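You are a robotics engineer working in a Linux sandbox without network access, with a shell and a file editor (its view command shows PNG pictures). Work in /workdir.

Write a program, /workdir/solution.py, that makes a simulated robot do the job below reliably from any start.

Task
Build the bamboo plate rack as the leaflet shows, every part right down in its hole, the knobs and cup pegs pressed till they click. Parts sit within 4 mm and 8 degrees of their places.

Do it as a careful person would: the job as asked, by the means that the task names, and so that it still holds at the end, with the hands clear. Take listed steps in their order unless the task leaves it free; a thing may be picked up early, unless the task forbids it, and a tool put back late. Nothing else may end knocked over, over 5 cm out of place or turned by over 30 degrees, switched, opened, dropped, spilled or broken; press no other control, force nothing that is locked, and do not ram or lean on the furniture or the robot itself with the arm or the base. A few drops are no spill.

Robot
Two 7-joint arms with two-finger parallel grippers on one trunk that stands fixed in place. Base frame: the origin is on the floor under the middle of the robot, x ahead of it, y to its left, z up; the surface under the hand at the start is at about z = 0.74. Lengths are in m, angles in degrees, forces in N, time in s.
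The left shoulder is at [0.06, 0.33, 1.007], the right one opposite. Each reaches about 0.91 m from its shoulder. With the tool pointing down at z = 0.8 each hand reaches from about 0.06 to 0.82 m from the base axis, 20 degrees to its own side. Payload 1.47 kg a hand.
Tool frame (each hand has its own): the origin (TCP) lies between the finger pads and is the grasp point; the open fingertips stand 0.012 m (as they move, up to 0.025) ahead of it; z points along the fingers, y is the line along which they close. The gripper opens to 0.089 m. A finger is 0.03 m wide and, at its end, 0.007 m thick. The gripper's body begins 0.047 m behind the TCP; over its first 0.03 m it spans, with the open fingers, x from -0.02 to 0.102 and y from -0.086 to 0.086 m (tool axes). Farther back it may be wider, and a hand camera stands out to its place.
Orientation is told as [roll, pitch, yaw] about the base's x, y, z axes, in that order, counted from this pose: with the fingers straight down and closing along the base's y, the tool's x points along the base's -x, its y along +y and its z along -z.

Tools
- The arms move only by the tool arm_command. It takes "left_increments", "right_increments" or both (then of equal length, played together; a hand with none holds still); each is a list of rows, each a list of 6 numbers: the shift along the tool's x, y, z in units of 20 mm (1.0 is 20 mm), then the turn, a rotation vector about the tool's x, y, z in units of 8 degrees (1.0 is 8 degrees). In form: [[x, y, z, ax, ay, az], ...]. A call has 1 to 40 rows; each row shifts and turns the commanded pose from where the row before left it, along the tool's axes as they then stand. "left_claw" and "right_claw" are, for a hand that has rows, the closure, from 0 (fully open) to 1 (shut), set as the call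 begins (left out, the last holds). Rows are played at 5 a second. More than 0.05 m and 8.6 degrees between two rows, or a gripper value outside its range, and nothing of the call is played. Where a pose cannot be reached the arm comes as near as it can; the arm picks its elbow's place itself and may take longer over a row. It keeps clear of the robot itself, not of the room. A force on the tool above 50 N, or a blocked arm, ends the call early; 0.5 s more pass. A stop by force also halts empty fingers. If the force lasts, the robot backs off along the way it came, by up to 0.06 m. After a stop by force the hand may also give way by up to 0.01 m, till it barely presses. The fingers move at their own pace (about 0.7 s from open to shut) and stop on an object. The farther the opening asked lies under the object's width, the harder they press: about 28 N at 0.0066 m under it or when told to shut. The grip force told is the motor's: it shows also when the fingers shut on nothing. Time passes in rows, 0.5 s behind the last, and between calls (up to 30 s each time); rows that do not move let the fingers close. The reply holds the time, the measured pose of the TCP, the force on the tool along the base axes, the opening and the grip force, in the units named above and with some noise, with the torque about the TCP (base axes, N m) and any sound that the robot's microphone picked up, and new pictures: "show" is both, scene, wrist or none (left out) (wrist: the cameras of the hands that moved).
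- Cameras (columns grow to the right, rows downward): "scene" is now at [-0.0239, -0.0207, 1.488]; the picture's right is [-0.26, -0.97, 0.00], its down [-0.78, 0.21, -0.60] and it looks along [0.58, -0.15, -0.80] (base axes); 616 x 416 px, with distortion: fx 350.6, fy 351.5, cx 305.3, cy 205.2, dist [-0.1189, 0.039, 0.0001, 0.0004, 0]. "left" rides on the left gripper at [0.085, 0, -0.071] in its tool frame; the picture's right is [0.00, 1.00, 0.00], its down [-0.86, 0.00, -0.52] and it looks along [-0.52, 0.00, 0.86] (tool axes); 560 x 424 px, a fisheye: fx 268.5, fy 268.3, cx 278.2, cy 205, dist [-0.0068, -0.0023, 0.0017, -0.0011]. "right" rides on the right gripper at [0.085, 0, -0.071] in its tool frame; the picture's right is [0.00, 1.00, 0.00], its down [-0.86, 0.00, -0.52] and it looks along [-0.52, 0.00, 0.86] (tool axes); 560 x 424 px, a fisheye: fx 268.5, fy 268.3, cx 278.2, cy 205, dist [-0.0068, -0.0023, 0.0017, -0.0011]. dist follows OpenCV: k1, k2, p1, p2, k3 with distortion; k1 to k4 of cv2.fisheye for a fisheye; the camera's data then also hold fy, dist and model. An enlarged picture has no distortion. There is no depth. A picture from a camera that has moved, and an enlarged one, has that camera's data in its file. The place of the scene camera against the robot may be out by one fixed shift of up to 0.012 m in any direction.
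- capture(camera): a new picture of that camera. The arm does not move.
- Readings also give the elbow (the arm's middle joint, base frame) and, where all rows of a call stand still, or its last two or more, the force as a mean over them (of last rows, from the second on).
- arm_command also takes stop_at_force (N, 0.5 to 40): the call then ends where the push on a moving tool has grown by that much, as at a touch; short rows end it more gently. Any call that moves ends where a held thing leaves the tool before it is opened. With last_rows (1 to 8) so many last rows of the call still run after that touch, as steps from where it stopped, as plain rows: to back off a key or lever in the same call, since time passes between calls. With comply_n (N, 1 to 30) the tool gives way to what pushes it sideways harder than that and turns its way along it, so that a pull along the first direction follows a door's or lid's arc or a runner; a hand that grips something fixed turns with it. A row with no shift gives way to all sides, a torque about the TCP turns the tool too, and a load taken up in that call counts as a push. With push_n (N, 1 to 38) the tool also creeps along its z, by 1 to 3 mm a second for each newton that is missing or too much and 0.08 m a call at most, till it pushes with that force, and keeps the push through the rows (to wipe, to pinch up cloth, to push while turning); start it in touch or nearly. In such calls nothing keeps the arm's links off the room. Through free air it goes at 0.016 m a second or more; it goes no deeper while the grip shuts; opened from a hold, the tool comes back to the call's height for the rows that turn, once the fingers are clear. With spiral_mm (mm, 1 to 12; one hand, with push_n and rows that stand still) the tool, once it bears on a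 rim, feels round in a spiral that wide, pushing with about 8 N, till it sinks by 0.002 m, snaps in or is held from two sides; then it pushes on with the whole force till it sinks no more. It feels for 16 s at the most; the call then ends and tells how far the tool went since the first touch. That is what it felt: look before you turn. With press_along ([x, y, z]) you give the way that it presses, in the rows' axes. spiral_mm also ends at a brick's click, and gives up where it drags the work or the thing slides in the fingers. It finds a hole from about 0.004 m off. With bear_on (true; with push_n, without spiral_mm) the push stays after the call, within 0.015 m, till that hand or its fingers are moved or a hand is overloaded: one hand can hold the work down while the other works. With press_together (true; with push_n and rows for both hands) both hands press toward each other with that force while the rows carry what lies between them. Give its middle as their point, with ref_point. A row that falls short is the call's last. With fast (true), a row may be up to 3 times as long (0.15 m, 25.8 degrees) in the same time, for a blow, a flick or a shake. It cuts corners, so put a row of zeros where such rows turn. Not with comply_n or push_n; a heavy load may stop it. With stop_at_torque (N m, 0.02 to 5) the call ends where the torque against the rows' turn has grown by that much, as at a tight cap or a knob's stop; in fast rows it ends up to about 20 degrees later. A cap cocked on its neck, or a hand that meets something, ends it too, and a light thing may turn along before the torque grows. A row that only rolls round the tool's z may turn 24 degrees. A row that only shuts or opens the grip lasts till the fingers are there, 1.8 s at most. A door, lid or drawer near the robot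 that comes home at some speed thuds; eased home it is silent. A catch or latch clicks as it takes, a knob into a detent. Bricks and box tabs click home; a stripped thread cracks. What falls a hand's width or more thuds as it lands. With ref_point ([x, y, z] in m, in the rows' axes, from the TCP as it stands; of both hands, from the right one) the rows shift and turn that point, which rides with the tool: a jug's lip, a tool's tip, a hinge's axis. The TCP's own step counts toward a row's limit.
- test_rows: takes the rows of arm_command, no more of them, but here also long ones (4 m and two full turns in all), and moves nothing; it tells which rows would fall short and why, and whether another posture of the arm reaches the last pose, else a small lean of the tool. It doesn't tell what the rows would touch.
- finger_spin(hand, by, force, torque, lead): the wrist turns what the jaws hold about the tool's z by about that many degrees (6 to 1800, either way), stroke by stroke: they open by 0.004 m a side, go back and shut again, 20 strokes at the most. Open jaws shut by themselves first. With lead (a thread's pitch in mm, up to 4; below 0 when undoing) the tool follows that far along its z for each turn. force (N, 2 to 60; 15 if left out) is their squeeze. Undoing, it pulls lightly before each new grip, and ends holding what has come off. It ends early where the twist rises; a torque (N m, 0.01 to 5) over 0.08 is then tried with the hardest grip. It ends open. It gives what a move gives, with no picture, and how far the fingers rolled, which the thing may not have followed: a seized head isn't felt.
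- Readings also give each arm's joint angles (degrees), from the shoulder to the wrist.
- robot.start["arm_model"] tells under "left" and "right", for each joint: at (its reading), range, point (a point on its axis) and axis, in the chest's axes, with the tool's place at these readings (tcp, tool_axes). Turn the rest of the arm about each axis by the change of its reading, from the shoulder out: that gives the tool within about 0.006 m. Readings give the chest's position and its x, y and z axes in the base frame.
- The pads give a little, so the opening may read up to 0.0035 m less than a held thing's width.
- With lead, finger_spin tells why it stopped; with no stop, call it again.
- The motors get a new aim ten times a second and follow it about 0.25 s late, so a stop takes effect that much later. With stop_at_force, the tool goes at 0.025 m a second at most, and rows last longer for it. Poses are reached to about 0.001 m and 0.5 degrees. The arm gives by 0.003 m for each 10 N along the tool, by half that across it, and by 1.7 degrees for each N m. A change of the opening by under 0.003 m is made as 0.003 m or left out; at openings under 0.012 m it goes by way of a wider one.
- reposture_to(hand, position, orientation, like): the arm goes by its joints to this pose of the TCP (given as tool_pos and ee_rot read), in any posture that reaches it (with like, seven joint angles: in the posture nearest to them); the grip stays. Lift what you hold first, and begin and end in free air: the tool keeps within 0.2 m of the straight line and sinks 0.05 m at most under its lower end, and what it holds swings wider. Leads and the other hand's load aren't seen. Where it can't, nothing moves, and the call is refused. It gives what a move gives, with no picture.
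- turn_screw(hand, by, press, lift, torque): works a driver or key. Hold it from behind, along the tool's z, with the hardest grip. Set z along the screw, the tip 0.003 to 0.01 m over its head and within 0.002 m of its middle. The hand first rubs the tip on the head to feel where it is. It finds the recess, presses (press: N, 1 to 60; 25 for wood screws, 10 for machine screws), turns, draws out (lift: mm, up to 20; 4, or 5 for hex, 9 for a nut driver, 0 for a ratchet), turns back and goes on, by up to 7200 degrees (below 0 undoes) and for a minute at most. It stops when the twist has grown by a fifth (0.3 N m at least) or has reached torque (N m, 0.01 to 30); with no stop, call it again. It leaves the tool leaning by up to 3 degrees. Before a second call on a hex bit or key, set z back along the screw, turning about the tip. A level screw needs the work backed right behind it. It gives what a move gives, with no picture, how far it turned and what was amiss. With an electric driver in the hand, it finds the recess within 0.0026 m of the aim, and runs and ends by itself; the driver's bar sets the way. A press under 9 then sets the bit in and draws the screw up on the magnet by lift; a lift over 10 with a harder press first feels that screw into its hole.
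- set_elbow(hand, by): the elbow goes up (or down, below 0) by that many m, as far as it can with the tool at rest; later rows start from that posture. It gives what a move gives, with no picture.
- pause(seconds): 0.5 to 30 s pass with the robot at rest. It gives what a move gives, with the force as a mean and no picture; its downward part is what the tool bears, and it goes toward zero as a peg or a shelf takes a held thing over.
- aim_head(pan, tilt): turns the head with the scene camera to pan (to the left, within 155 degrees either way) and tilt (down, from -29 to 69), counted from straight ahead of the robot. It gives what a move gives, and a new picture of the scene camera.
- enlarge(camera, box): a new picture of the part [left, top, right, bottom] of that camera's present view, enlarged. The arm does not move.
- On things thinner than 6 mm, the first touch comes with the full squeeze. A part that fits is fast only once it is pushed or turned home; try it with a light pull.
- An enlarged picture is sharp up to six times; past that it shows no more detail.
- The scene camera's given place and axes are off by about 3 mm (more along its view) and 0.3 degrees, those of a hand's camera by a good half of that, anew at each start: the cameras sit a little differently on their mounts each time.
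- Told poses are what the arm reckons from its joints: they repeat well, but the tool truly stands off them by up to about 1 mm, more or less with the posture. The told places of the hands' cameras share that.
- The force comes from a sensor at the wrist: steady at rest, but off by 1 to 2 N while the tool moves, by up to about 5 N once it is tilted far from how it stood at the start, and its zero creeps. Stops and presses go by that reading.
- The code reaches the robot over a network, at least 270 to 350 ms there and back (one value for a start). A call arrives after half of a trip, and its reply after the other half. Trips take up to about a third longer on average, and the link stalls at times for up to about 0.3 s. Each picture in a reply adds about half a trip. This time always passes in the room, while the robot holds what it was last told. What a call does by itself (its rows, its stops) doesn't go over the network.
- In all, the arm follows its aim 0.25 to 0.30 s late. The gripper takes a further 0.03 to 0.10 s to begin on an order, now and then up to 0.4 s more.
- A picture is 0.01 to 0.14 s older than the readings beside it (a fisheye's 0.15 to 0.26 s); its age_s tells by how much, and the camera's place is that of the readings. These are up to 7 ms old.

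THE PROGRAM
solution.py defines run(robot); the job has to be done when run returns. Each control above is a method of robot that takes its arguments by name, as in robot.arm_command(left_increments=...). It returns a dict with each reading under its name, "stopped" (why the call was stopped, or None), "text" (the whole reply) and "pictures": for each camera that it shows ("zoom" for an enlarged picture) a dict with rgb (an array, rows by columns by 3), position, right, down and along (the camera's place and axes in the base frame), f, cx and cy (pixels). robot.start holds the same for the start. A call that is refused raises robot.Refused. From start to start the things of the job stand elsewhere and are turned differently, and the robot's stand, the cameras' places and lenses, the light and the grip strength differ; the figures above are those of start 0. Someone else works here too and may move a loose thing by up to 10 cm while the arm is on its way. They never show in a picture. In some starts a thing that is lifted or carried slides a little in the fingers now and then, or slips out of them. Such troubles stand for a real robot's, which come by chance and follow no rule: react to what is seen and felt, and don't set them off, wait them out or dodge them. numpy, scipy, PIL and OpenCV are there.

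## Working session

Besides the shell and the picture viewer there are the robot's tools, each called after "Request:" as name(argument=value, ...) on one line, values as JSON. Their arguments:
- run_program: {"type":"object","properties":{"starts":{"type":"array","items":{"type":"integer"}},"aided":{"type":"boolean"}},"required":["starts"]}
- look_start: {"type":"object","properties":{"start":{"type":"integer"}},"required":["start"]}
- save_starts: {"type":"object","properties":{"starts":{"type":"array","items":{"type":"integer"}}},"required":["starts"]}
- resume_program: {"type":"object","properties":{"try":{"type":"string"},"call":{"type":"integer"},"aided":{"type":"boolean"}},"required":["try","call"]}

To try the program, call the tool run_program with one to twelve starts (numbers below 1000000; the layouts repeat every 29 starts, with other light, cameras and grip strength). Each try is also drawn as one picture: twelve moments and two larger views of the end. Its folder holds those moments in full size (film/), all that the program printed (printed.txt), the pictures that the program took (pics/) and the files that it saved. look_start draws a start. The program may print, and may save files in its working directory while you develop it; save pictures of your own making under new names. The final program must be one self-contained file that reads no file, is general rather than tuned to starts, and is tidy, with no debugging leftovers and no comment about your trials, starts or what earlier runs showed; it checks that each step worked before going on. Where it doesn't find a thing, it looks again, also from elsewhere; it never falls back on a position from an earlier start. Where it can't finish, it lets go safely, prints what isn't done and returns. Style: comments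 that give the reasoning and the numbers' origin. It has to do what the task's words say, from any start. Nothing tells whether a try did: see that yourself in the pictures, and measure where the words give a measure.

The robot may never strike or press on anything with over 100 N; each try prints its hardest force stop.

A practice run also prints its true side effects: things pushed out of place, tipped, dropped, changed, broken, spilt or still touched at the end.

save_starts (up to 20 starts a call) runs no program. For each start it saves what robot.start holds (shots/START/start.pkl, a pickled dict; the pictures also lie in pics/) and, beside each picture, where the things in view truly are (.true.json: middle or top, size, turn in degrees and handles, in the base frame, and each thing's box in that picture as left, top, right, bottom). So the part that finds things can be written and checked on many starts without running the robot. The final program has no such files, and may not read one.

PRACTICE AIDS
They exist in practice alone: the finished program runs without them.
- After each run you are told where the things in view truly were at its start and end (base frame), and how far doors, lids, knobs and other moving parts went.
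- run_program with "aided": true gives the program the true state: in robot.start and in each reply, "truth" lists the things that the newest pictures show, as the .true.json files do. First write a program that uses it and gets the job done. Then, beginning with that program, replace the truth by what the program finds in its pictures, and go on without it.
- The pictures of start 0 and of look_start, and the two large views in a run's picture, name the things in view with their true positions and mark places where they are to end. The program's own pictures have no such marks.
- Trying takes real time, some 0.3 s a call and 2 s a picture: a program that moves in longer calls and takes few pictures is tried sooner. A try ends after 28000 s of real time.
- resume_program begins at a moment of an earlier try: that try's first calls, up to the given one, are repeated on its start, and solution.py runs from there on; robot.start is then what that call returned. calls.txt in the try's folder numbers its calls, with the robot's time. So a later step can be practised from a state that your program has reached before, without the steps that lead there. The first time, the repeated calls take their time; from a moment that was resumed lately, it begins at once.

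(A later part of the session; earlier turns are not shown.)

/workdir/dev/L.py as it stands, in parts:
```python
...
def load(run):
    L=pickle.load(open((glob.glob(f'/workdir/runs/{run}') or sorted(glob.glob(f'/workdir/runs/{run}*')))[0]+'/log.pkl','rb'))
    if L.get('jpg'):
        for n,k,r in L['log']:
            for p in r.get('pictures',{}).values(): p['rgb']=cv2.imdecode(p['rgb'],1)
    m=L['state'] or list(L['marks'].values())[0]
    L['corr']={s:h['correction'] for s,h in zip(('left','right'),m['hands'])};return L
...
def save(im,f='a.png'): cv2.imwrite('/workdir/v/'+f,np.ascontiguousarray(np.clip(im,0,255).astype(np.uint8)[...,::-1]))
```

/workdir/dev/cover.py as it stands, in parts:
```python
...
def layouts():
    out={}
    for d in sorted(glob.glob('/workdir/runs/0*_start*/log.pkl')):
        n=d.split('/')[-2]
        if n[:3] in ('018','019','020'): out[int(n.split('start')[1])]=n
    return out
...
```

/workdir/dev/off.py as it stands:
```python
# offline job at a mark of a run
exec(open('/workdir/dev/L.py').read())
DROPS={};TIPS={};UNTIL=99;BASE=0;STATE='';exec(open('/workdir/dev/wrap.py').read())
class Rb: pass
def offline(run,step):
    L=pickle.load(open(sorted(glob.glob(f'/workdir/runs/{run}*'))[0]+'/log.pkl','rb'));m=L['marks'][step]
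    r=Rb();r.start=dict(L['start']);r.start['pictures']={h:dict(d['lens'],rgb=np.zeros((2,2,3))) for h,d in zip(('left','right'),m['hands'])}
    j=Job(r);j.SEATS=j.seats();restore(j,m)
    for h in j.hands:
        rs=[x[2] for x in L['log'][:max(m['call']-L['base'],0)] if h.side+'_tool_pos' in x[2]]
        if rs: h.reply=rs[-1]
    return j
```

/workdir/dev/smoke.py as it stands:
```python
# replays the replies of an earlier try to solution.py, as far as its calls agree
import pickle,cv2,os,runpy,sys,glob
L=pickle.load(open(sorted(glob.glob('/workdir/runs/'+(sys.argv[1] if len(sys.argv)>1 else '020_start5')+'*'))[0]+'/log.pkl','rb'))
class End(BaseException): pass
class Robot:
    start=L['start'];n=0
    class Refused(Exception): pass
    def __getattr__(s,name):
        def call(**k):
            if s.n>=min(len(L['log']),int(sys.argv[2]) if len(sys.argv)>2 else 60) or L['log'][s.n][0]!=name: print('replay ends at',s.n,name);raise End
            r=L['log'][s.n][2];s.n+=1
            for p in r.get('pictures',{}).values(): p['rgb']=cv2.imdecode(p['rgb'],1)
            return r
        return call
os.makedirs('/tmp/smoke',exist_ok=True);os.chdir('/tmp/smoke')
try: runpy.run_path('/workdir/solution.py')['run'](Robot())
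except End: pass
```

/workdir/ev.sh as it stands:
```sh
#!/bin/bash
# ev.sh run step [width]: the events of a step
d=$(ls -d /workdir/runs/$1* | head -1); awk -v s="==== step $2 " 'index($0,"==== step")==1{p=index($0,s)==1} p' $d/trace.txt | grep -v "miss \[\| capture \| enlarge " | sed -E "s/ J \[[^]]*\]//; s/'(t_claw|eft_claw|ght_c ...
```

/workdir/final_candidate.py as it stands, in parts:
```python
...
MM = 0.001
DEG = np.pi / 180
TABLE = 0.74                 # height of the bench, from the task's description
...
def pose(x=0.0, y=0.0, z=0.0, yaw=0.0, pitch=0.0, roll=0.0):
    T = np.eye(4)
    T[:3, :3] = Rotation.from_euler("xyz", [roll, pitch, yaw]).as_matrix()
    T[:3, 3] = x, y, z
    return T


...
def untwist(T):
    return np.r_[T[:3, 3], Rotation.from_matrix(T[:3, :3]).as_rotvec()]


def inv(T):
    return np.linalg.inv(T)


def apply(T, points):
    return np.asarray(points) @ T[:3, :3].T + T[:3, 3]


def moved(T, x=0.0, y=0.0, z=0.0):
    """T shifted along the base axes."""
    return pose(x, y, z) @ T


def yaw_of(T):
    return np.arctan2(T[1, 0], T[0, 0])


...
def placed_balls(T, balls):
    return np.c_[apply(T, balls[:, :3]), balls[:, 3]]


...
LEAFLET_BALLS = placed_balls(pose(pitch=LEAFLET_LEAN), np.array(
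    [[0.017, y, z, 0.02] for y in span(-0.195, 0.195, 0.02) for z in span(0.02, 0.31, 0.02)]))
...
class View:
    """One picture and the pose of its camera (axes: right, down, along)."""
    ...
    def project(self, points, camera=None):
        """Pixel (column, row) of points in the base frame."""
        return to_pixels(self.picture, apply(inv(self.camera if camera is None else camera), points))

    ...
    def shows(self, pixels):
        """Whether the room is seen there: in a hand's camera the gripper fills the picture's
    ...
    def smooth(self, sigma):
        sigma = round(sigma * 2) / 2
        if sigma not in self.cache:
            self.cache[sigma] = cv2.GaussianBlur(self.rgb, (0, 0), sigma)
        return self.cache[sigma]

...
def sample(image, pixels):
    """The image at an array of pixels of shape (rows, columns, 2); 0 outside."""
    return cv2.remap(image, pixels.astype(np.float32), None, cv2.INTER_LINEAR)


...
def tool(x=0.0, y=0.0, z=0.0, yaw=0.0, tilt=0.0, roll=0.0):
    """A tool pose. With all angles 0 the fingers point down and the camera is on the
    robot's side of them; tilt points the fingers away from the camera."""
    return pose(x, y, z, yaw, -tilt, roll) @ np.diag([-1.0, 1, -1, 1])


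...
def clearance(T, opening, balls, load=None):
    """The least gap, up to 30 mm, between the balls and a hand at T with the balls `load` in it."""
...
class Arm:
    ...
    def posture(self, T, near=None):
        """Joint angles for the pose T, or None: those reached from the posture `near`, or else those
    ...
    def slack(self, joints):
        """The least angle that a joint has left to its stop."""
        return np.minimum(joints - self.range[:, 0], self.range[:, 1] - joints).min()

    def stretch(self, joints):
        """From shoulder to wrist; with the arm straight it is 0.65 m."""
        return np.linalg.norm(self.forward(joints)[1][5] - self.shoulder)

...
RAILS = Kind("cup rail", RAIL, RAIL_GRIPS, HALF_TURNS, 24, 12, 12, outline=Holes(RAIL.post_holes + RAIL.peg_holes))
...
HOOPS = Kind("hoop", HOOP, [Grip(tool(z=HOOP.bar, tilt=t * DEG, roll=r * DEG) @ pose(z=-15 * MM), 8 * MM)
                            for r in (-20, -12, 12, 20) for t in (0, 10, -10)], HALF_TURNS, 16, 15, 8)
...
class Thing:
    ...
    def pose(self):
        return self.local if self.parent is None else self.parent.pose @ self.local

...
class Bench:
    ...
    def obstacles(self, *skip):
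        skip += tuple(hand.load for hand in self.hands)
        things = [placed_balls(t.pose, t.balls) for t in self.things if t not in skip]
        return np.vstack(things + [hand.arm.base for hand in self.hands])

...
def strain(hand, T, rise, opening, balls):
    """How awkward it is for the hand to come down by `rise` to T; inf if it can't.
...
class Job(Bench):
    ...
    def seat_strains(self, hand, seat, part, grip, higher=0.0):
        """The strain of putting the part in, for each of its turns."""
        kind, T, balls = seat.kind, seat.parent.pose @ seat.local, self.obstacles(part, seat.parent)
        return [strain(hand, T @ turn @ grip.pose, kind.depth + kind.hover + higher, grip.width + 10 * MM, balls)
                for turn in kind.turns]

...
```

```bash
cd /workdir && python3 -c "
import cv2,numpy as np
a=cv2.imread('runs/045_start22/film/11_1015s.png');b=cv2.imread('runs/045_start20/film/07_255s.png');print(a.shape,b.shape)
cv2.imwrite('v/a.png',np.vstack([a,b]))"; cat dev/plan.py dev/why.py dev/cover.py | head -120; cat dev/L.py
```

```text
(400, 640, 3) (400, 640, 3)
# plan.py RUN [indices]: plan_righting offline at the recorded finds
import os
import sys;argv=sys.argv[1:];sys.argv=sys.argv[:1]
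exec(open('/workdir/dev/falls.py').read())
for run in argv[0].split(','):
  for i,(L,f,j,part,views,truth) in enumerate(fall_cases(run)):
    if len(argv)>1 and str(i) not in argv[1:]: continue
    part.come_loose(f['pose']);t0=time.time()
    if not part.lies or (os.environ.get("KIND",part.name)!=part.name) or (i and np.linalg.norm(f['pose']-L['falls'][i-1]['pose'])<0.1): continue
    if not hasattr(j,'ground'): j.ground=offline(run,0).ground
    tk=list(j.takes(part,RIGHTING[part.kind][0]))
    print(run,i,part.name,np.round(apply(inv(j.frame.pose)@part.pose,[0,0,part.kind.shape.height/2]),3),'lean %.0f'%(lean_of(part.pose)/DEG),len(tk),None if (w:=j.way_out(part)) is None else np.round(w/MM),end=' ')
    try:
        plan,stop=j.plan_righting(part,next(s for s in j.SEATS[::-1] if s.kind is part.kind))
        print(plan.hand.side,'cost %.1f/%.1f open %.0f'%(plan.cost,plan.grip.cost,plan.opening/MM),'hand lean %.0f -> %.0f'%(lean_of(part.pose@plan.turn@plan.grip.pose@inv(tool()))/DEG,lean_of(stop@plan.grip.pose@inv(tool()))/DEG),np.round(stop[:3,3],3),'%.0f'%(lean_of(stop)/DEG),end=' ')
    except (Trouble,TypeError) as e: print(e,end=' ')
    print('%.0fs'%(time.time()-t0))
# why.py RUN index: the grips that come nearest to working
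import sys;argv=sys.argv[1:];sys.argv=sys.argv[:1]
exec(open('/workdir/dev/falls.py').read())
for i,(L,f,j,part,views,truth) in enumerate(fall_cases(argv[0])):
    if i==int(argv[1]): break
part.come_loose(f['pose']);F=inv(j.frame.pose)
print('in frame',np.round(apply(F@part.pose,[[0,0,0],[0,0,part.kind.shape.height]])/MM))
names=[t for t in j.things if t is not part];rows=[]
for hand,grip,turn in product(j.hands,RIGHTING[part.kind][0],part.kind.turns):
    T=moved(part.pose@turn@grip.pose,z=4*MM)
    if T[2,2]>-np.cos(50*DEG) or hand.arm.posture(T) is None: continue
    o=grip.width+5*MM;g={}
    for t in names:
        b=placed_balls(t.pose,FRAME_WOOD if t is j.frame else t.balls)
        g[t.name+str(j.things.index(t))]=min((clearance(moved(T,z=z*MM),o,b),z) for z in (0,20,45,70,95,120))
    g['table']=(lowest(T,o)-TABLE-0.5*MM,0)
    w=sorted(g.items(),key=lambda e:e[1])[:3]
    rows.append((w[0][1][0],hand.side[0],round(grip.width/MM),'lean %.0f'%(lean_of(T@inv(tool()))/DEG),np.round(apply(F,T[:3,3])/MM),[(k,round(v[0]/MM,1),v[1]) for k,v in w]))
for r in sorted(rows,key=lambda r:-r[0])[:5]: print(*r[1:])
# cover.py WHAT N: move a loose thing by up to 10 cm, offline, and see whether a plan exists
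import sys;argv=sys.argv[1:];sys.argv=sys.argv[:1]
exec(open('/workdir/dev/off.py').read())
import os
def layouts():
    out={}
    for d in sorted(glob.glob('/workdir/runs/0*_start*/log.pkl')):
        n=d.split('/')[-2]
        if n[:3] in ('018','019','020'): out[int(n.split('start')[1])]=n
    return out
cache='/workdir/dev/marks.pkl'
if not os.path.exists(cache):
    M={}
    for s,n in layouts().items():
        L=pickle.load(open(f'/workdir/runs/{n}/log.pkl','rb'))
        st={k:v for k,v in L['start'].items() if k!='pictures'}
        reps={k:{side:{a:b for a,b in [x[2] for x in L['log'][:m['call']] if side+'_tool_pos' in x[2]][-1].items() if a!='pictures'} for side in('left','right')} for k,m in L['marks'].items()}
        M[s]=(st,L['marks'],reps)
    pickle.dump(M,open(cache,'wb'))
M=pickle.load(open(cache,'rb'))
def job_at(s,step):
    st,marks,reps=M[s];m=marks[step];r=Rb();r.start=dict(st);r.start['pictures']={h:dict(d['lens'],rgb=np.zeros((2,2,3))) for h,d in zip(('left','right'),m['hands'])}
    j=Job(r);j.SEATS=j.seats();restore(j,m)
    for h in j.hands: h.reply=reps[step][h.side]
    return j
def ground(j,s):
    j0=job_at(s,min(M[s][1]));return ConvexHull(np.vstack([apply(t.pose,t.balls[:,:3])[:,:2] for t in j0.things if t is not j0.leaflet])).equations
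def shifted(j,thing,rng,margin=4*MM):
    home=thing.pose
    others=np.vstack([placed_balls(t.pose,FRAME_WOOD if t is j.frame else t.balls) for t in j.things if t is not thing and t.parent is not thing])
    front=job_at(j.s,min(M[j.s][1])).rail.pose[0,3]-0.05
    for _ in range(200):
        a=rng.uniform(0,2*np.pi);d=rng.uniform(0.03,0.1);thing.pose=moved(home,d*np.cos(a),d*np.sin(a))
        own=placed_balls(thing.pose,thing.balls)
        flat=lambda b:np.c_[b[:,:2],0*b[:,0],b[:,3]]
        if gap_between(flat(own),flat(others[others[:,2]-others[:,3]<0.86]))>margin and (own[:,0]-own[:,3]).min()>front and own[:,1].max()<j.frame.pose[1,3]+0.36: return True
    thing.pose=home
if argv:
    what,N=argv[0],int(argv[1]);rng=np.random.default_rng(1);bad=tot=0
    step,name={'rail':(2,'cup rail'),'knob':(3,'knob'),'pot':(16,'pot'),'posts':(0,'peg stand'),'pegs':(5,'peg stand'),'hoops':(9,'hoop stand')}[what]
    for s in sorted(M):
        if step not in M[s][1] or 0 not in M[s][1]: continue
        for n in range(N):
            j=job_at(s,step);j.s=s;j.ground=ground(j,s)
            thing=[t for t in j.things if t.name==name][n%2*(what=='knob')];home=thing.pose
            if not shifted(j,thing,rng): continue
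            if what=='knob':
                o=[t for t in j.things if t.name==name and t is not thing][0];o.seat=j.SEATS[3];o.stand_in(j.rail,j.SEATS[3].local,0)
            t0=time.time();tot+=1
            try: p=j.choose(j.SEATS[step+(what=='knob')]);res=None
            except Trouble as e: res=str(e)
            if res:
                bad+=1;print(s,n,'by',np.round((thing.pose-home)[:2,3]/MM),'in frame',np.round((inv(j.frame.pose)@thing.pose)[:2,3]/MM),'yaw %.0f'%(yaw_of(inv(j.frame.pose)@thing.pose)/DEG),'at',np.round(thing.pose[:2,3],3),'takes',len(list(j.takes(thing,thing.kind.grips))) if thing.kind else '','%.0fs'%(time.time()-t0),flush=True)
    print(what,'bad',bad,'of',tot)
import pickle,json,time,sys,glob
exec(''.join(open(f).read() for f in sorted(glob.glob('/workdir/src/*.py')))+open('/workdir/dev/dbg.py').read())
def load(run):
    L=pickle.load(open((glob.glob(f'/workdir/runs/{run}') or sorted(glob.glob(f'/workdir/runs/{run}*')))[0]+'/log.pkl','rb'))
    if L.get('jpg'):
        for n,k,r in L['log']:
            for p in r.get('pictures',{}).values(): p['rgb']=cv2.imdecode(p['rgb'],1)
    m=L['state'] or list(L['marks'].values())[0]
    L['corr']={s:h['correction'] for s,h in zip(('left','right'),m['hands'])};return L
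def rep(L,call): return L['log'][call-L['base']-1]
def view(L,call):
    n,k,r=rep(L,call);return View(list(r['pictures'].values())[0],L['corr'][k['camera']])
def now(L,call,side):
    r=rep(L,call)[2];a=np.array(r[side+'_ee_rot'])*DEG;return tool(*r[side+'_tool_pos'],a[2],-a[1],a[0])
def save(im,f='a.png'): cv2.imwrite('/workdir/v/'+f,np.ascontiguousarray(np.clip(im,0,255).astype(np.uint8)[...,::-1]))
```

View /workdir/v/a.png

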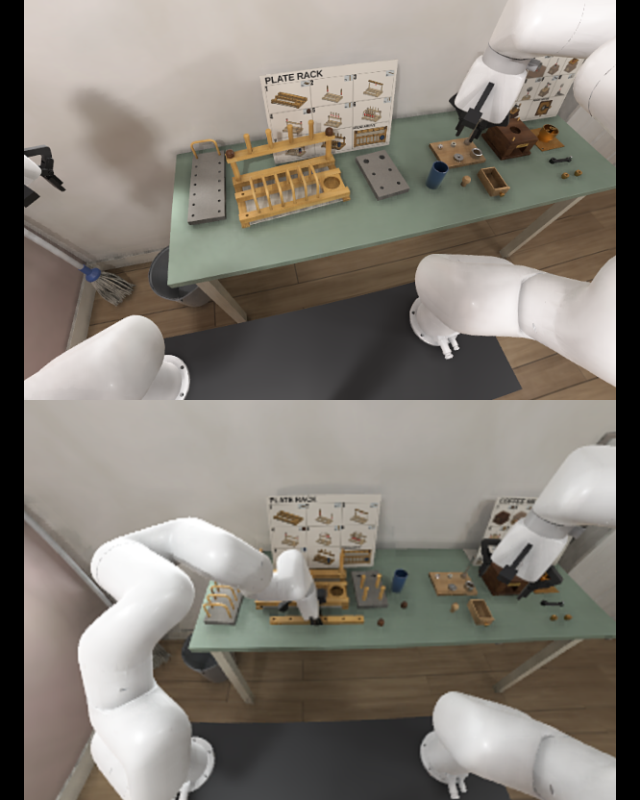

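```bash
cd /workdir && python3 build.py && python3 dev/smoke.py 2>&1 | tail -2; sed -n 120,200p dev/wrap.py
```

```text
replay ends at 40 arm_command
 t=80
            T = views[-1].told @ inv(hand.mount); k = int(np.argmin([np.abs(f.pose - T @ hand.held).max() for f in recent]))
            show(recent[k], 'hand%d' % k); mid = [0, 0, hand.load.kind.shape.height / 2]
            d = (apply(hand.held, mid) - apply(old, mid)) / MM; R.note('      held change', np.round(d, 1), 'plain sup %.2f' % recent[0].support)
            if np.abs(d).max() > 2.5: stats.append('slid%s%s' % (hand.load.name[-4:], str(np.round(d).astype(int).tolist()).replace(' ', '')))
        def fit_fallen(self, part, views, region):
            del recent[:]; best = Plain.fit_fallen(self, part, views, region); mid = [0, 0, part.kind.shape.height / 2]
            def d(f): return '%s lean %.0f c%s s%.2f' % (np.round(apply(f.pose, mid), 4).tolist(), lean_of(f.pose) / DEG, [int(100 * f.contrast(v)) for v in views], f.support)
            R.note('   fallen', recent.index(best), d(best))
            near = sorted(R.log[-1][2].get('truth') or [], key=lambda t: np.linalg.norm(t['centre'] - apply(best.pose, mid)))[:1]
            R.note('   truth', [(t['name'], t['centre'], t['tilt']) for t in near])
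            ims = []
            for v in views:
                u, w = np.clip(v.project(apply(best.pose, mid)), 0, 559).astype(int); h = 280 if part.kind is RAILS else 130
                ims.append(cv2.resize(np.pad(overlay(best, v), ((h, h), (h, h), (0, 0)))[w:w + 2 * h, u:u + 2 * h], (400, 400)))
            cv2.imwrite('fallen_%03d.jpg' % (len(R.log) + BASE), np.hstack(ims)[..., ::-1])
            falls.append(dict(call=len(R.log) + BASE, state=snapshot(self), part=self.things.index(part), region=region, pose=best.pose))
            stats.append('f%s%.0f' % (part.name[-4:], lean_of(best.pose) / DEG) if best.support > 0.65 else 'f?')
            return best
        def plan_righting(self, part, seat):
            found = Plain.plan_righting(self, part, seat)
            if not found: return R.note('   righting: none')
            plan, stop = found
            R.note('   righting', plan.hand.side, 'cost %.1f' % plan.cost, 'lean at take %.0f' % (lean_of(part.pose @ plan.turn @ plan.grip.pose @ inv(tool())) / DEG), 'stop', np.round(stop[:3, 3], 3), '%.0f' % (lean_of(stop) / DEG))
            return plan, stop
        def aim_at_seat(self, hand, seat, turn):
            share = drops.pop(next(i for i, s in enumerate(self.SEATS) if s is seat), None)
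            if share is not None:
                goal = moved(seat.parent.pose @ seat.local @ turn @ inv(hand.held), z=seat.kind.depth + seat.kind.hover + 25 * MM)
                other = self.left if hand is self.right else self.right
                if np.linalg.norm((other.aim - self.rest(other))[:3, 3]) > 0.02: self.go(other, self.rest(other))
                stops = self.route(hand, goal, hand.opening)
                if share < 0:
                    hand.move(moved(hand.aim, z=-share * (stops[0][0] - hand.aim)[2, 3] + MM)); self.dropping(hand, [STILL] * 3, 6)
                hand.move(stops[0][0])
                at = share * (len(stops) - 1); i = min(int(at), len(stops) - 2)
                for stop in stops[1:i + 1]: hand.swing(*stop)
                joints = stops[i][1] + (at - i) * (stops[i + 1][1] - stops[i][1]); hand.swing(hand.arm.forward(joints)[0], joints)
                self.dropping(hand, hand.rows([moved(hand.aim, *(stops[i + 1][0] - stops[i][0])[:3, 3] * 0.1)], 20 * MM) + [STILL] * 2, 12)
            if getattr(self, 'last', None) is seat: stats.append('again' + seat.kind.name[-4:])
            self.last = seat; Plain.aim_at_seat(self, hand, seat, turn)
        def put(self, hand, seat):
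            tip = tips.pop(next(i for i, s in enumerate(self.SEATS) if s is seat), None)
            if tip: hand.held = pose(z=20 * MM, pitch=tip * DEG) @ pose(z=-20 * MM) @ hand.held
            return Plain.put(self, hand, seat)
        def dropping(self, hand, rows, by):
            R.arm_command(**{hand.side + '_increments': rows, hand.side + '_claw': 1 - (hand.width + by * MM) / WIDE_OPEN})
            hand.play([STILL] * 3)
        def push_home(self, part):
            if part.kind is not KNOBS: stats.append('push' + part.name[-4:])
            Plain.push_home(self, part)
        def find_again(self, thing, near=True):
            old = thing.pose; found = Plain.find_again(self, thing, near); print('  found', found, thing.name, np.round((thing.pose - old)[:2, 3] / MM)); return found
        def persist(self, action, *a, **kw):
            if kw: return Plain.persist(self, action, *a, **kw)
            if action.__name__ == 'calibrate':
                if not state:
                    Plain.persist(self, action, *a); R.note('correction', a[0].side, fmt(untwist(a[0].correction)))
                return
            k = next(i for i, s in enumerate(self.SEATS) if s is a[0])
            if state and k < state['step']: return
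            marks[k] = dict(snapshot(self), call=len(R.log) + BASE, step=k)
            if k >= UNTIL: return
            R.note('==== step', k, a[0].kind.name, 'call', len(R.log) + BASE)
            dropped = k in drops; n = len(stats)
            try:
                Plain.persist(self, action, *a)
                if dropped: stats.append('OK%d' % k)
            except Trouble as e:
                if not dropped or k < 3: raise
                stats.append('LOST%d' % k); print('  lost:', e)
                for h in self.hands:
                    if h.load: self.put_back(h)
                for t in self.things:
                    if t.astray: t.astray, t.seat, t.pose = False, self.SEATS[0]._replace(), moved(t.pose, z=-5 * (bottom(t.pose, t.balls) > 0.79))
    Job = Dev; tinit = Trouble.__init__
    def logged_trouble(self, *a):
        tinit(self, *a); R.note('!!!! TROUBLE', a[0])
        if 'truth' in robot.start: R.capture(camera='scene')
    Trouble.__init__ = logged_trouble
    globals()['print'] = lambda *a, **k: None if str(a[0]).startswith('Trying') and DROPS else __import__('builtins').print(*a, **k)
    try:
```

Request:
run_program(starts=[20,22])

```text
start 20: the program ran to its end; ended at 689 s after 263 calls; force stops 0; side effects: none; picture: runs/046_start20/film.png
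truly, at the start (base frame, m): plate rack frame middle [0.643, 0.042, 0.758], turned -91.0 degrees; plate hoop middle [0.514, 0.336, 0.791], turned -4.0 degrees; plate hoop middle [0.554, 0.333, 0.791], turned -4.0 degrees; plate hoop middle [0.593, 0.33, 0.791], turned -4.0 degrees; plate hoop middle [0.633, 0.327, 0.791], turned -4.0 degrees; plate hoop middle [0.673, 0.324, 0.791], turned -4.0 degrees; plate hoop middle [0.713, 0.321, 0.791], turned -4.0 degrees; plate hoop middle [0.753, 0.318, 0.791], turned -4.0 degrees; cup rail middle [0.481, -0.016, 0.748], turned 99.0 degrees; rack post middle [0.701, -0.184, 0.813], turned -89.0 degrees; rack post middle [0.703, -0.244, 0.813], turned -89.0 degrees; spoon pot middle [0.648, -0.328, 0.782], turned -61.0 degrees; post knob middle [0.484, -0.233, 0.751], turned -111.0 degrees; post knob middle [0.559, -0.336, 0.751], turned -7.0 degrees; cup peg middle [0.642, -0.185, 0.787], turned -89.0 degrees; cup peg middle [0.643, -0.245, 0.787], turned -89.0 degrees
truly, at the end (base frame, m): plate rack frame middle [0.643, 0.042, 0.758], turned -91.0 degrees; plate hoop middle [0.514, 0.336, 0.791], turned -4.0 degrees; plate hoop middle [0.554, 0.333, 0.791], turned -4.0 degrees; plate hoop middle [0.593, 0.33, 0.791], turned -4.0 degrees; plate hoop middle [0.633, 0.327, 0.791], turned -4.0 degrees; plate hoop middle [0.673, 0.324, 0.791], turned -4.0 degrees; plate hoop middle [0.713, 0.321, 0.791], turned -4.0 degrees; plate hoop middle [0.753, 0.318, 0.791], turned -4.0 degrees; cup rail middle [0.501, -0.007, 0.748], turned 89.0 degrees; rack post middle [0.718, 0.19, 0.825], turned -92.0 degrees; rack post middle [0.711, -0.11, 0.825], turned -77.0 degrees; spoon pot middle [0.648, -0.328, 0.782], turned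 -61.0 degrees; post knob middle [0.484, -0.233, 0.751], turned -111.0 degrees; post knob middle [0.559, -0.336, 0.751], turned -7.0 degrees; cup peg middle [0.642, -0.185, 0.787], turned -89.0 degrees; cup peg middle [0.643, -0.245, 0.787], turned -89.0 degrees
Trying again: the cup rail has no way to its seat as it is held.
Trying again: the cup rail has no way to its seat as it is held.
Trying again: the cup rail has no way to its seat as it is held.
Trying again: the cup rail has no way to its seat as it is held.
Trying again: the cup rail has no way to its seat as it is held.
Trying again: the cup rail has no way to its seat as it is held.
Trying again: the cup rail has no way to its seat as it is held.
Stopped: the cup rail has no way to its seat as it is held.
Not fitted: cup rail, knob, knob, cup peg, cup peg, cup peg, cup peg, hoop, hoop, hoop, hoop, hoop, hoop, hoop, pot
frail0 frail0 frail0 frail0 frail0 frail0 frail0 t=688

start 22: the program ran to its end; ended at 1048 s after 472 calls; force stops 0; side effects: none; picture: runs/046_start22/film.png
truly, at the start (base frame, m): plate rack frame middle [0.531, -0.051, 0.758], turned -85.0 degrees; plate hoop middle [0.496, 0.216, 0.791], turned -3.0 degrees; plate hoop middle [0.535, 0.214, 0.791], turned -3.0 degrees; plate hoop middle [0.575, 0.212, 0.791], turned -3.0 degrees; plate hoop middle [0.615, 0.21, 0.791], turned -3.0 degrees; plate hoop middle [0.655, 0.208, 0.791], turned -3.0 degrees; plate hoop middle [0.695, 0.207, 0.791], turned -3.0 degrees; plate hoop middle [0.735, 0.205, 0.791], turned -3.0 degrees; cup rail middle [0.357, -0.001, 0.748], turned -85.0 degrees; rack post middle [0.587, -0.323, 0.813], turned -84.0 degrees; rack post middle [0.592, -0.383, 0.813], turned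 -84.0 degrees; spoon pot middle [0.458, -0.516, 0.782], turned -172.0 degrees; post knob middle [0.35, -0.305, 0.751], turned -97.0 degrees; post knob middle [0.44, -0.265, 0.751], turned -86.0 degrees; cup peg middle [0.527, -0.329, 0.787], turned -84.0 degrees; cup peg middle [0.533, -0.389, 0.787], turned -84.0 degrees
truly, at the end (base frame, m): plate rack frame middle [0.531, -0.051, 0.758], turned -85.0 degrees; plate hoop middle [0.507, -0.123, 0.807], turned -85.0 degrees; plate hoop middle [0.504, -0.087, 0.807], turned -85.0 degrees; plate hoop middle [0.501, -0.054, 0.807], turned -85.0 degrees; plate hoop middle [0.498, -0.016, 0.807], turned 94.0 degrees; plate hoop middle [0.495, 0.02, 0.807], turned -85.0 degrees; plate hoop middle [0.493, 0.056, 0.807], turned -85.0 degrees; plate hoop middle [0.735, 0.204, 0.791], turned -3.0 degrees; cup rail middle [0.603, -0.047, 0.876], turned -85.0 degrees; rack post middle [0.591, 0.104, 0.825], turned -41.0 degrees; rack post middle [0.614, -0.196, 0.825], turned 4.0 degrees; spoon pot middle [0.458, -0.516, 0.782], turned -172.0 degrees; post knob middle [0.614, -0.196, 0.895], turned -154.0 degrees; post knob middle [0.591, 0.104, 0.895], turned 69.0 degrees; cup peg middle [0.61, -0.139, 0.911], turned 20.0 degrees; cup peg middle [0.605, -0.077, 0.911], turned 35.0 degrees
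Trying again: the cup rail isn't where it was.
  found True cup rail [ 14. -78.]
Trying again: no hand reaches both a hoop and its seat.
  found True hoop stand [0. 0.]
Trying again: no hand reaches both a hoop and its seat.
Trying again: no hand reaches both a hoop and its seat.
Trying again: no hand reaches both a hoop and its seat.
Trying again: no hand reaches both a hoop and its seat.
Trying again: no hand reaches both a hoop and its seat.
Trying again: no hand reaches both a hoop and its seat.
Stopped: no hand reaches both a hoop and its seat.
Not fitted: hoop, pot
fhoop0 fhoop0 fhoop0 fhoop0 fhoop0 fhoop0 fhoop0 t=1048
```

```bash
cd /workdir && cat > dev/t40.py <<'E'
exec(open('/workdir/dev/off.py').read())
def why(j,hand,T,rise,o,skip):
    g={}
    for t in j.things:
        if t in skip: continue
        b=placed_balls(t.pose,t.balls)
        for nm,bb in ([(t.name,b)] if t is not j.leaflet else [('leaf',b[:len(LEAFLET_BALLS)]),('wall',b[len(LEAFLET_BALLS):])]):
            v=min((clearance(moved(T,z=z*MM),o,bb),z) for z in (0,20,45,70,95,120))
            g[nm]=min(g.get(nm,(9,0)),v)
    w=sorted(g.items(),key=lambda e:e[1])[:2]
    lo=hand.arm.posture(T);hi=None if lo is None else hand.arm.posture(moved(T,z=rise+20*MM),lo)
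    return [(k,round(v[0]/MM,1),v[1]) for k,v in w],None if lo is None else round(hand.arm.stretch(lo),3),None if hi is None else (round(hand.arm.stretch(hi),3),round(hand.arm.slack(hi)/DEG))
if __name__=='__main__':
  j=offline('046_start20',2);seat=j.SEATS[2];print('frame',j.frame.pose[:2,3],'leaflet',j.leaflet.pose[:2,3],yaw_of(j.leaflet.pose)/DEG)
  for hand in j.hands:
    for g in RAILS.grips:
        for turn in RAILS.turns:
            T=seat.parent.pose@seat.local@turn@g.pose
            s=strain(hand,T,RAILS.depth+RAILS.hover,g.width+10*MM,j.obstacles(j.rail,j.frame))
            if s<np.inf: print(hand.side,np.round(T[:3,3],3),np.round(untwist(T@inv(tool()))[3:]/DEG),round(s,1),why(j,hand,T,36*MM,36*MM,[j.rail,j.frame]))
  j=offline('046_start22',15);seat=j.SEATS[15];print('frame',j.frame.pose[:2,3],'leaflet',j.leaflet.pose[:2,3],yaw_of(j.leaflet.pose)/DEG)
  part=[t for t in j.things if t.kind is HOOPS and t.seat is None][0];hand=j.left
  for g in HOOPS.grips:
    for turn in HOOPS.turns:
        T=part.pose@turn@g.pose
        print(np.round(Rotation.from_matrix((T@inv(tool()))[:3,:3]).as_euler('xyz',degrees=True)),why(j,hand,T,30*MM,13*MM,[part]),np.round(j.seat_strains(hand,seat,part,g),1))
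E
python3 dev/t40.py; ./ev.sh 046_start20 2 130 | head -24
```

```text
frame [0.64278796 0.04123632] leaflet [ 0.774 -0.044] 1.5000000000000004
left [0.716 0.08  0.897] [ -6.  -6. -91.] 1.8 ([('leaf', np.float64(28.6), 0), ('wall', np.float64(30.0), 0)], np.float64(0.629), (np.float64(0.643), 42))
left [0.715 0.04  0.898] [-12. -12. -91.] 2.1 ([('leaf', np.float64(30.0), 0), ('wall', np.float64(30.0), 0)], np.float64(0.631), (np.float64(0.644), 40))
left [0.716 0.08  0.898] [-12. -12. -91.] 1.2 ([('leaf', np.float64(28.6), 0), ('wall', np.float64(30.0), 0)], np.float64(0.62), (np.float64(0.633), 51))
left [0.716 0.08  0.897] [-6.  6. 89.] 1.9 ([('leaf', np.float64(28.6), 0), ('wall', np.float64(30.0), 0)], np.float64(0.629), (np.float64(0.643), 42))
frame [ 0.53211426 -0.05146956] leaflet [ 0.662 -0.23 ] 0.0
[-20.  -0.  87.] ([('wall', np.float64(0.0), 45), ('frame', np.float64(30.0), 0)], np.float64(0.529), (np.float64(0.536), 86)) [inf inf]
[-20.   0. -93.] ([('wall', np.float64(-100.0), 0), ('frame', np.float64(30.0), 0)], None, None) [inf inf]
[-20. -10.  87.] ([('wall', np.float64(0.0), 45), ('frame', np.float64(30.0), 0)], np.float64(0.539), (np.float64(0.545), 85)) [inf inf]
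[-20. -10. -93.] ([('wall', np.float64(-100.0), 0), ('frame', np.float64(30.0), 0)], None, None) [inf inf]
[-20.  10.  87.] ([('wall', np.float64(0.1), 45), ('frame', np.float64(30.0), 0)], np.float64(0.525), (np.float64(0.531), 83)) [inf 3.5]
[-20.  10. -93.] ([('wall', np.float64(-100.0), 0), ('frame', np.float64(30.0), 0)], None, None) [inf 3.5]
[-12.   0.  87.] ([('wall', np.float64(-9.1), 0), ('frame', np.float64(30.0), 0)], np.float64(0.563), (np.float64(0.571), 81)) [0.8 1.4]
[-12.   0. -93.] ([('wall', np.float64(-90.1), 0), ('frame', np.float64(30.0), 0)], None, None) [0.8 1.4]
[-12. -10.  87.] ([('wall', np.float64(-9.1), 120), ('frame', np.float64(30.0), 0)], np.float64(0.571), (np.float64(0.579), 79)) [0.8 1.8]
[-12. -10. -93.] ([('wall', np.float64(-91.7), 20), ('frame', np.float64(30.0), 0)], None, None) [0.8 1.8]
[-12.  10.  87.] ([('wall', np.float64(-9.1), 45), ('frame', np.float64(30.0), 0)], np.float64(0.558), (np.float64(0.566), 82)) [1.2 1.6]
[-12.  10. -93.] ([('wall', np.float64(-87.1), 120), ('frame', np.float64(30.0), 0)], None, None) [1.2 1.6]
[12.  0. 87.] ([('wall', np.float64(-90.1), 0), ('frame', np.float64(30.0), 0)], None, None) [1.3 0.4]
[ 12.   0. -93.] ([('wall', np.float64(-9.1), 0), ('frame', np.float64(30.0), 0)], np.float64(0.563), (np.float64(0.571), 75)) [1.3 0.4]
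[ 12. -10.  87.] ([('wall', np.float64(-87.1), 120), ('frame', np.float64(30.0), 0)], None, None) [1.5 2.5]
[ 12. -10. -93.] ([('wall', np.float64(-9.1), 45), ('frame', np.float64(30.0), 0)], np.float64(0.558), (np.float64(0.566), 82)) [1.5 2.5]
[12. 10. 87.] ([('wall', np.float64(-91.7), 20), ('frame', np.float64(30.0), 0)], None, None) [1.5 0.7]
[ 12.  10. -93.] ([('wall', np.float64(-9.1), 120), ('frame', np.float64(30.0), 0)], np.float64(0.571), (np.float64(0.579), 67)) [1.5 0.7]
[20.  0. 87.] ([('wall', np.float64(-100.0), 0), ('frame', np.float64(30.0), 0)], None, None) [1.9 0.8]
[ 20.   0. -93.] ([('wall', np.float64(0.0), 45), ('frame', np.float64(30.0), 0)], np.float64(0.529), (np.float64(0.536), 73)) [1.9 0.8]
[ 20. -10.  87.] ([('wall', np.float64(-100.0), 0), ('frame', np.float64(30.0), 0)], None, None) [2.4 2. ]
[ 20. -10. -93.] ([('wall', np.float64(0.1), 45), ('frame', np.float64(30.0), 0)], np.float64(0.525), (np.float64(0.531), 87)) [2.4 2. ]
[20. 10. 87.] ([('wall', np.float64(-100.0), 0), ('frame', np.float64(30.0), 0)], None, None) [2.4 0.9]
[ 20.  10. -93.] ([('wall', np.float64(0.0), 45), ('frame', np.float64(30.0), 0)], np.float64(0.539), (np.float64(0.545), 62)) [2.4 0.9]
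==== step 2 cup rail call 76
77 t=159.8 r n=0 [0.3598,-0.4402,1.0798] [0.3,-0.2,-50.0] F [-0.3,-0.6,0.0] w 0.0283 0.0  
78 t=161.2 r n=3 [0.36,-0.4402,1.0797] [0.1,-0.1,-50.0] F [-0.1,-0.3,-0.3] w 0.0283 0.0 c0.68 
79 t=167.6 l n=0 [0.4804,-0.0179,0.8] [0.1,-15.0,-80.9] F [0.3,0.0,0.2] w 0.0276 0.1  
80 t=169.2 l n=3 [0.4803,-0.018,0.8001] [0.1,-15.0,-80.9] F [0.1,0.0,0.3] w 0.0435 0.1 c0.5 
    fit_081_15_sight hole [2.97 3.47 -0.27 | -0.07 -0.01 0.12] sup 0.93 sw -0.21 n=112
    fit_081_16_sight hole [2.84 3.48 -0.28 | -0.02 -0.01 0.12] sup 0.76 sw -0.21 n=81
    fit_081_17_sight hole [3.02 3.93 0.03 | 0.09 0.01 0.11] sup 0.54 sw -0.24 n=74
82 t=171.7 l n=1 [0.483,-0.0148,0.7923] [0.1,-15.0,-80.9] F [0.1,0.1,0.0] w 0.0435 0.1 c0.5 
83 t=173.5 l n=5 [0.4828,-0.015,0.7699] [0.1,-15.0,-80.9] F [0.0,0.0,-0.2] w 0.0435 0.0 at_force: 5,c0.5 
84 t=175.1 l n=3 [0.4826,-0.015,0.7699] [0.1,-15.0,-80.9] F [-0.2,0.3,-0.1] w 0.026 28.0 c1.0 
85 t=176.5 l n=3 [0.4827,-0.0144,0.7853] [0.1,-15.0,-80.9] F [-0.2,0.1,-1.1] w 0.026 27.9 c1.0 
86 t=182.3 l n=1 [0.483,-0.0145,0.8047] [0.1,-15.0,-80.9] F [0.3,0.0,-1.1] w 0.026 28.0 c1.0 
87 t=183.6 l n=0 [0.5018,-0.0066,0.8045] [-0.2,-14.9,-90.9] F [0.0,0.2,-0.8] w 0.026 27.2  
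88 t=185.0 l n=3 [0.5022,-0.0063,0.7958] [-0.2,-14.9,-90.8] F [-0.1,0.1,-0.7] w 0.026 28.0 c1.0 
89 t=188.9 l n=15 [0.502,-0.0074,0.7702] [-0.2,-14.9,-90.8] F [-0.3,0.3,0.5] w 0.026 28.0 at_force: 5,c1.0 STOP 15 (left hand): 
90 t=190.7 l n=3 [0.5021,-0.0062,0.7701] [-0.2,-14.9,-90.8] F [-0.1,0.1,0.1] w 0.0365 0.1 c0.59 
91 t=193.2 l n=8 [0.5019,-0.0001,0.8239] [0.0,-15.0,-91.4] F [0.1,0.1,0.0] w 0.0365 0.1 c0.59 
!!!! TROUBLE the cup rail has no way to its seat as it is held
92 t=199.2 l n=0 [0.3598,0.44,1.0798] [0.0,0.0,50.3] F [0.0,0.3,0.1] w 0.0365 0.0  
93 t=200.6 l n=3 [0.36,0.4399,1.0798] [0.0,0.0,50.4] F [0.0,0.3,0.1] w 0.0365 0.1 c0.59 
94 t=203.5 r n=0 [0.4692,-0.0306,1.0199] [0.0,-0.1,6.1] F [-0.2,-0.4,0.2] w 0.0283 0.1  
95 t=206.1 r n=3 [0.4691,-0.0294,1.0201] [0.0,-0.2,6.1] F [0.0,-0.3,-0.1] w 0.0887 0.1 c0.0 
97 t=209.4 r n=0 [0.4693,-0.0294,1.0202] [0.0,-0.2,-83.9] F [-0.3,-0.4,0.0] w 0.0887 0.0  
```

```bash
cd /workdir && cat > dev/t41.py <<'E'
exec(open('/workdir/dev/off.py').read())
import os
out={}
for d in sorted(glob.glob('/workdir/runs/0[1-4]*_start*/log.pkl'))[::-1]:
    n=d.split('/')[-2];s=int(n.split('start')[1])%29
    if s in out or n[:3] not in ('018','019','020','038','043','044','046'): continue
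    L=pickle.load(open(d,'rb'))
    if 0 not in L['marks']: continue
    m=L['marks'][0];views=[]
    for nm,k,r in L['log'][:20]:
        if nm=='capture':
            p=dict(list(r['pictures'].values())[0])
            if L.get('jpg'): p['rgb']=cv2.imdecode(p['rgb'],1)
            views.append(p)
    out[s]=dict(mark=m,start={k:v for k,v in L['start'].items() if k!='pictures'},views=views[:4])
pickle.dump(out,open('/workdir/dev/layouts.pkl','wb'))
for s in sorted(out):
    th={}
    for t in out[s]['mark']['things']:
        if t['parent'] is None: th.setdefault(t['name'],[]).append(t['local'])
    F=th['frame'][0];f=lambda T:'%6.3f %6.3f %4.0f'%(*(T-F)[:2,3],yaw_of(T)/DEG)
    print('%2d'%s,'F %.3f %6.3f %4.0f'%(*F[:2,3],yaw_of(F)/DEG),'|L',f(th['leaflet'][0]),'|H',f(th['hoop stand'][0]),'|P',f(th['peg stand'][0]),'|R',f(th['cup rail'][0]),'|pot',f(th['pot'][0])[:13])
E
python3 dev/t41.py
```

```text
 0 F 0.497 -0.094    1 |L  0.167 -0.152   -3 |H  0.027  0.270   -8 |P  0.037 -0.288   -2 |R -0.141 -0.020    7 |pot  0.043 -0.472
 1 F 0.475 -0.017    3 |L  0.149 -0.073    2 |H  0.049  0.271   12 |P  0.029 -0.269    4 |R -0.187  0.025    0 |pot -0.117 -0.403
 2 F 0.546 -0.121    1 |L  0.112 -0.055    0 |H -0.076  0.301   -6 |P -0.008 -0.277  -10 |R -0.170  0.005  -17 |pot -0.084 -0.401
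 3 F 0.551 -0.032   -4 |L  0.165 -0.042   -2 |H  0.115  0.308   -8 |P  0.029 -0.298  -10 |R -0.153  0.040   -3 |pot -0.115 -0.344
 4 F 0.525 -0.104    7 |L  0.159 -0.080    0 |H -0.027  0.286   -6 |P  0.035 -0.308  -14 |R -0.159 -0.028    0 |pot -0.165 -0.292
 5 F 0.544 -0.031    5 |L  0.136 -0.069    0 |H  0.036  0.317   -6 |P -0.002 -0.255   -2 |R -0.156  0.021   -2 |pot -0.112 -0.393
 6 F 0.541 -0.033   -6 |L  0.143 -0.061    0 |H  0.025  0.303    0 |P  0.003 -0.261    6 |R -0.197 -0.003    0 |pot -0.007 -0.393
 7 F 0.593  0.023   -3 |L  0.133 -0.077    0 |H -0.085  0.299   -2 |P  0.003 -0.277  -10 |R -0.155  0.015   -4 |pot -0.155 -0.447
 8 F 0.502 -0.004    4 |L  0.156 -0.144    0 |H  0.094  0.250   -2 |P  0.010 -0.318    6 |R -0.142 -0.038    1 |pot -0.016 -0.470
 9 F 0.448 -0.004    4 |L  0.118 -0.096    0 |H  0.008  0.294    6 |P -0.042 -0.266   -2 |R -0.176 -0.010  -15 |pot -0.104 -0.478
10 F 0.574  0.015    3 |L  0.134 -0.059    0 |H  0.024  0.307    8 |P  0.012 -0.253    0 |R -0.170  0.021    6 |pot -0.142 -0.371
11 F 0.538 -0.018   -3 |L  0.128 -0.014    2 |H -0.026  0.294    8 |P -0.036 -0.296   18 |R -0.178  0.038   16 |pot -0.196 -0.294
12 F 0.502 -0.093    4 |L  0.124 -0.109    0 |H -0.020  0.257   -2 |P -0.014 -0.333   12 |R -0.208 -0.065    4 |pot  0.194 -0.371
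13 F 0.592 -0.025   -8 |L  0.134 -0.069   -2 |H -0.020  0.277   12 |P -0.002 -0.269    0 |R -0.158 -0.023   -3 |pot -0.114 -0.455
14 F 0.564 -0.097   -7 |L  0.146 -0.039    0 |H -0.050  0.287   -4 |P  0.014 -0.329   -2 |R -0.150 -0.053   -2 |pot -0.138 -0.405
15 F 0.509  0.028   -6 |L  0.159 -0.100   -2 |H  0.049  0.288    2 |P -0.007 -0.276    8 |R -0.163  0.000   -3 |pot -0.107 -0.408
16 F 0.483 -0.001   13 |L  0.143 -0.099    0 |H -0.055  0.265    2 |P  0.019 -0.281    2 |R -0.175  0.011   -3 |pot -0.179 -0.355
17 F 0.534 -0.056   11 |L  0.150 -0.102    0 |H  0.012  0.268    4 |P  0.000 -0.288    0 |R -0.168  0.010   -3 |pot -0.182 -0.402
18 F 0.511 -0.033    1 |L  0.121 -0.051   -2 |H -0.095  0.325    0 |P -0.027 -0.249   -2 |R -0.185 -0.005    0 |pot  0.083 -0.375
19 F 0.501  0.046    6 |L  0.127 -0.070    0 |H  0.003  0.294    6 |P -0.001 -0.316   12 |R -0.209 -0.024    0 |pot -0.151 -0.472
20 F 0.644  0.042   -1 |L  0.130 -0.086    2 |H -0.014  0.282   -4 |P -0.008 -0.262    2 |R -0.164 -0.060    9 |pot -0.000 -0.370
22 F 0.532 -0.051    4 |L  0.130 -0.179    0 |H  0.082  0.261   -2 |P -0.006 -0.309    6 |R -0.174  0.049    4 |pot -0.076 -0.465
```

```bash
cd /workdir && cat > dev/t42.py <<'E'
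exec(open('/workdir/dev/off.py').read())
LY=pickle.load(open('/workdir/dev/layouts.pkl','rb'));ims=[]
for s in sorted(LY):
    th={}
    for t in LY[s]['mark']['things']:
        if t['parent'] is None: th.setdefault(t['name'],[]).append(t['local'])
    X,Y=np.meshgrid(np.arange(1.0,0.15,-0.002),np.arange(0.6,-0.7,-0.002),indexing='ij')
    P=np.stack([X,Y,0*X+TABLE],-1);green=np.zeros(X.shape,bool);pic=np.zeros((*X.shape,3))
    for p in LY[s]['views']:
        v=View(p);px=v.project(P);ok=v.shows(px);c=sample(v.smooth(0.5),px)
        r,g,b=np.log(c+8).transpose(2,0,1);gr=2*g-r-b-2*np.abs(r-b)
        R,G,B=np.log(v.smooth(0.5)+8).transpose(2,0,1);GR=np.where(G>np.log(45),2*G-R-B-2*np.abs(R-B),-9);bench=GR>=np.percentile(GR,92)
        rg=np.median((R-G)[bench]);green|=ok&((r-g)-rg<0.06)&((b-g)-np.median((B-G)[bench])<0.08)&(g>np.log(40))
        pic[ok&(pic.sum(-1)==0)]=c[ok&(pic.sum(-1)==0)]
    green=cv2.morphologyEx(green.astype(np.uint8),cv2.MORPH_OPEN,np.ones((3,3)))>0
    back=[X[green[:,k].argmax(),0] for k in range(X.shape[1]) if green[:,k].any() and -0.55<Y[0,k]<0.35]
    H=th['hoop stand'][0];far=apply(H,[[0.14,0.058,0],[0.14,-0.058,0]])[:,0].max()
    print(s,'back %.3f %.3f'%tuple(np.percentile(back,[70,90])),'leaf+%.3f'%(np.percentile(back,80)-th['leaflet'][0][0,3]),'stand+%.3f'%(np.percentile(back,80)-far),'frame+%.3f'%(np.percentile(back,80)-th['frame'][0][0,3]))
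    if s in (22,3,8,20): ims.append(pic)
save(np.vstack([np.hstack(ims[:2]),np.hstack(ims[2:])]))
E
python3 dev/t42.py
```

```text
0 back 0.790 0.798 leaf+0.132 stand+0.125 frame+0.299
1 back 0.744 0.746 leaf+0.122 stand+0.073 frame+0.271
2 back 1.000 1.000 leaf+0.342 stand+0.385 frame+0.454
3 back 0.842 0.848 leaf+0.128 stand+0.032 frame+0.293
4 back 0.794 0.798 leaf+0.112 stand+0.153 frame+0.271
5 back 0.796 0.802 leaf+0.118 stand+0.073 frame+0.254
6 back 0.792 0.794 leaf+0.108 stand+0.086 frame+0.251
7 back 0.840 0.842 leaf+0.116 stand+0.192 frame+0.249
8 back 0.796 0.800 leaf+0.140 stand+0.060 frame+0.296
9 back 0.694 0.696 leaf+0.128 stand+0.093 frame+0.246
10 back 0.838 0.840 leaf+0.132 stand+0.095 frame+0.266
11 back 0.792 0.798 leaf+0.128 stand+0.135 frame+0.256
12 back 0.736 0.742 leaf+0.114 stand+0.116 frame+0.238
13 back 0.848 0.848 leaf+0.122 stand+0.127 frame+0.256
14 back 0.848 0.852 leaf+0.140 stand+0.192 frame+0.286
15 back 0.788 0.790 leaf+0.122 stand+0.090 frame+0.281
16 back 0.738 0.744 leaf+0.116 stand+0.172 frame+0.259
17 back 0.794 0.796 leaf+0.112 stand+0.106 frame+0.262
18 back 0.742 0.748 leaf+0.114 stand+0.190 frame+0.235
19 back 0.742 0.744 leaf+0.114 stand+0.093 frame+0.241
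20 back 0.890 0.892 leaf+0.116 stand+0.116 frame+0.246
22 back 0.788 0.794 leaf+0.128 stand+0.034 frame+0.258
```

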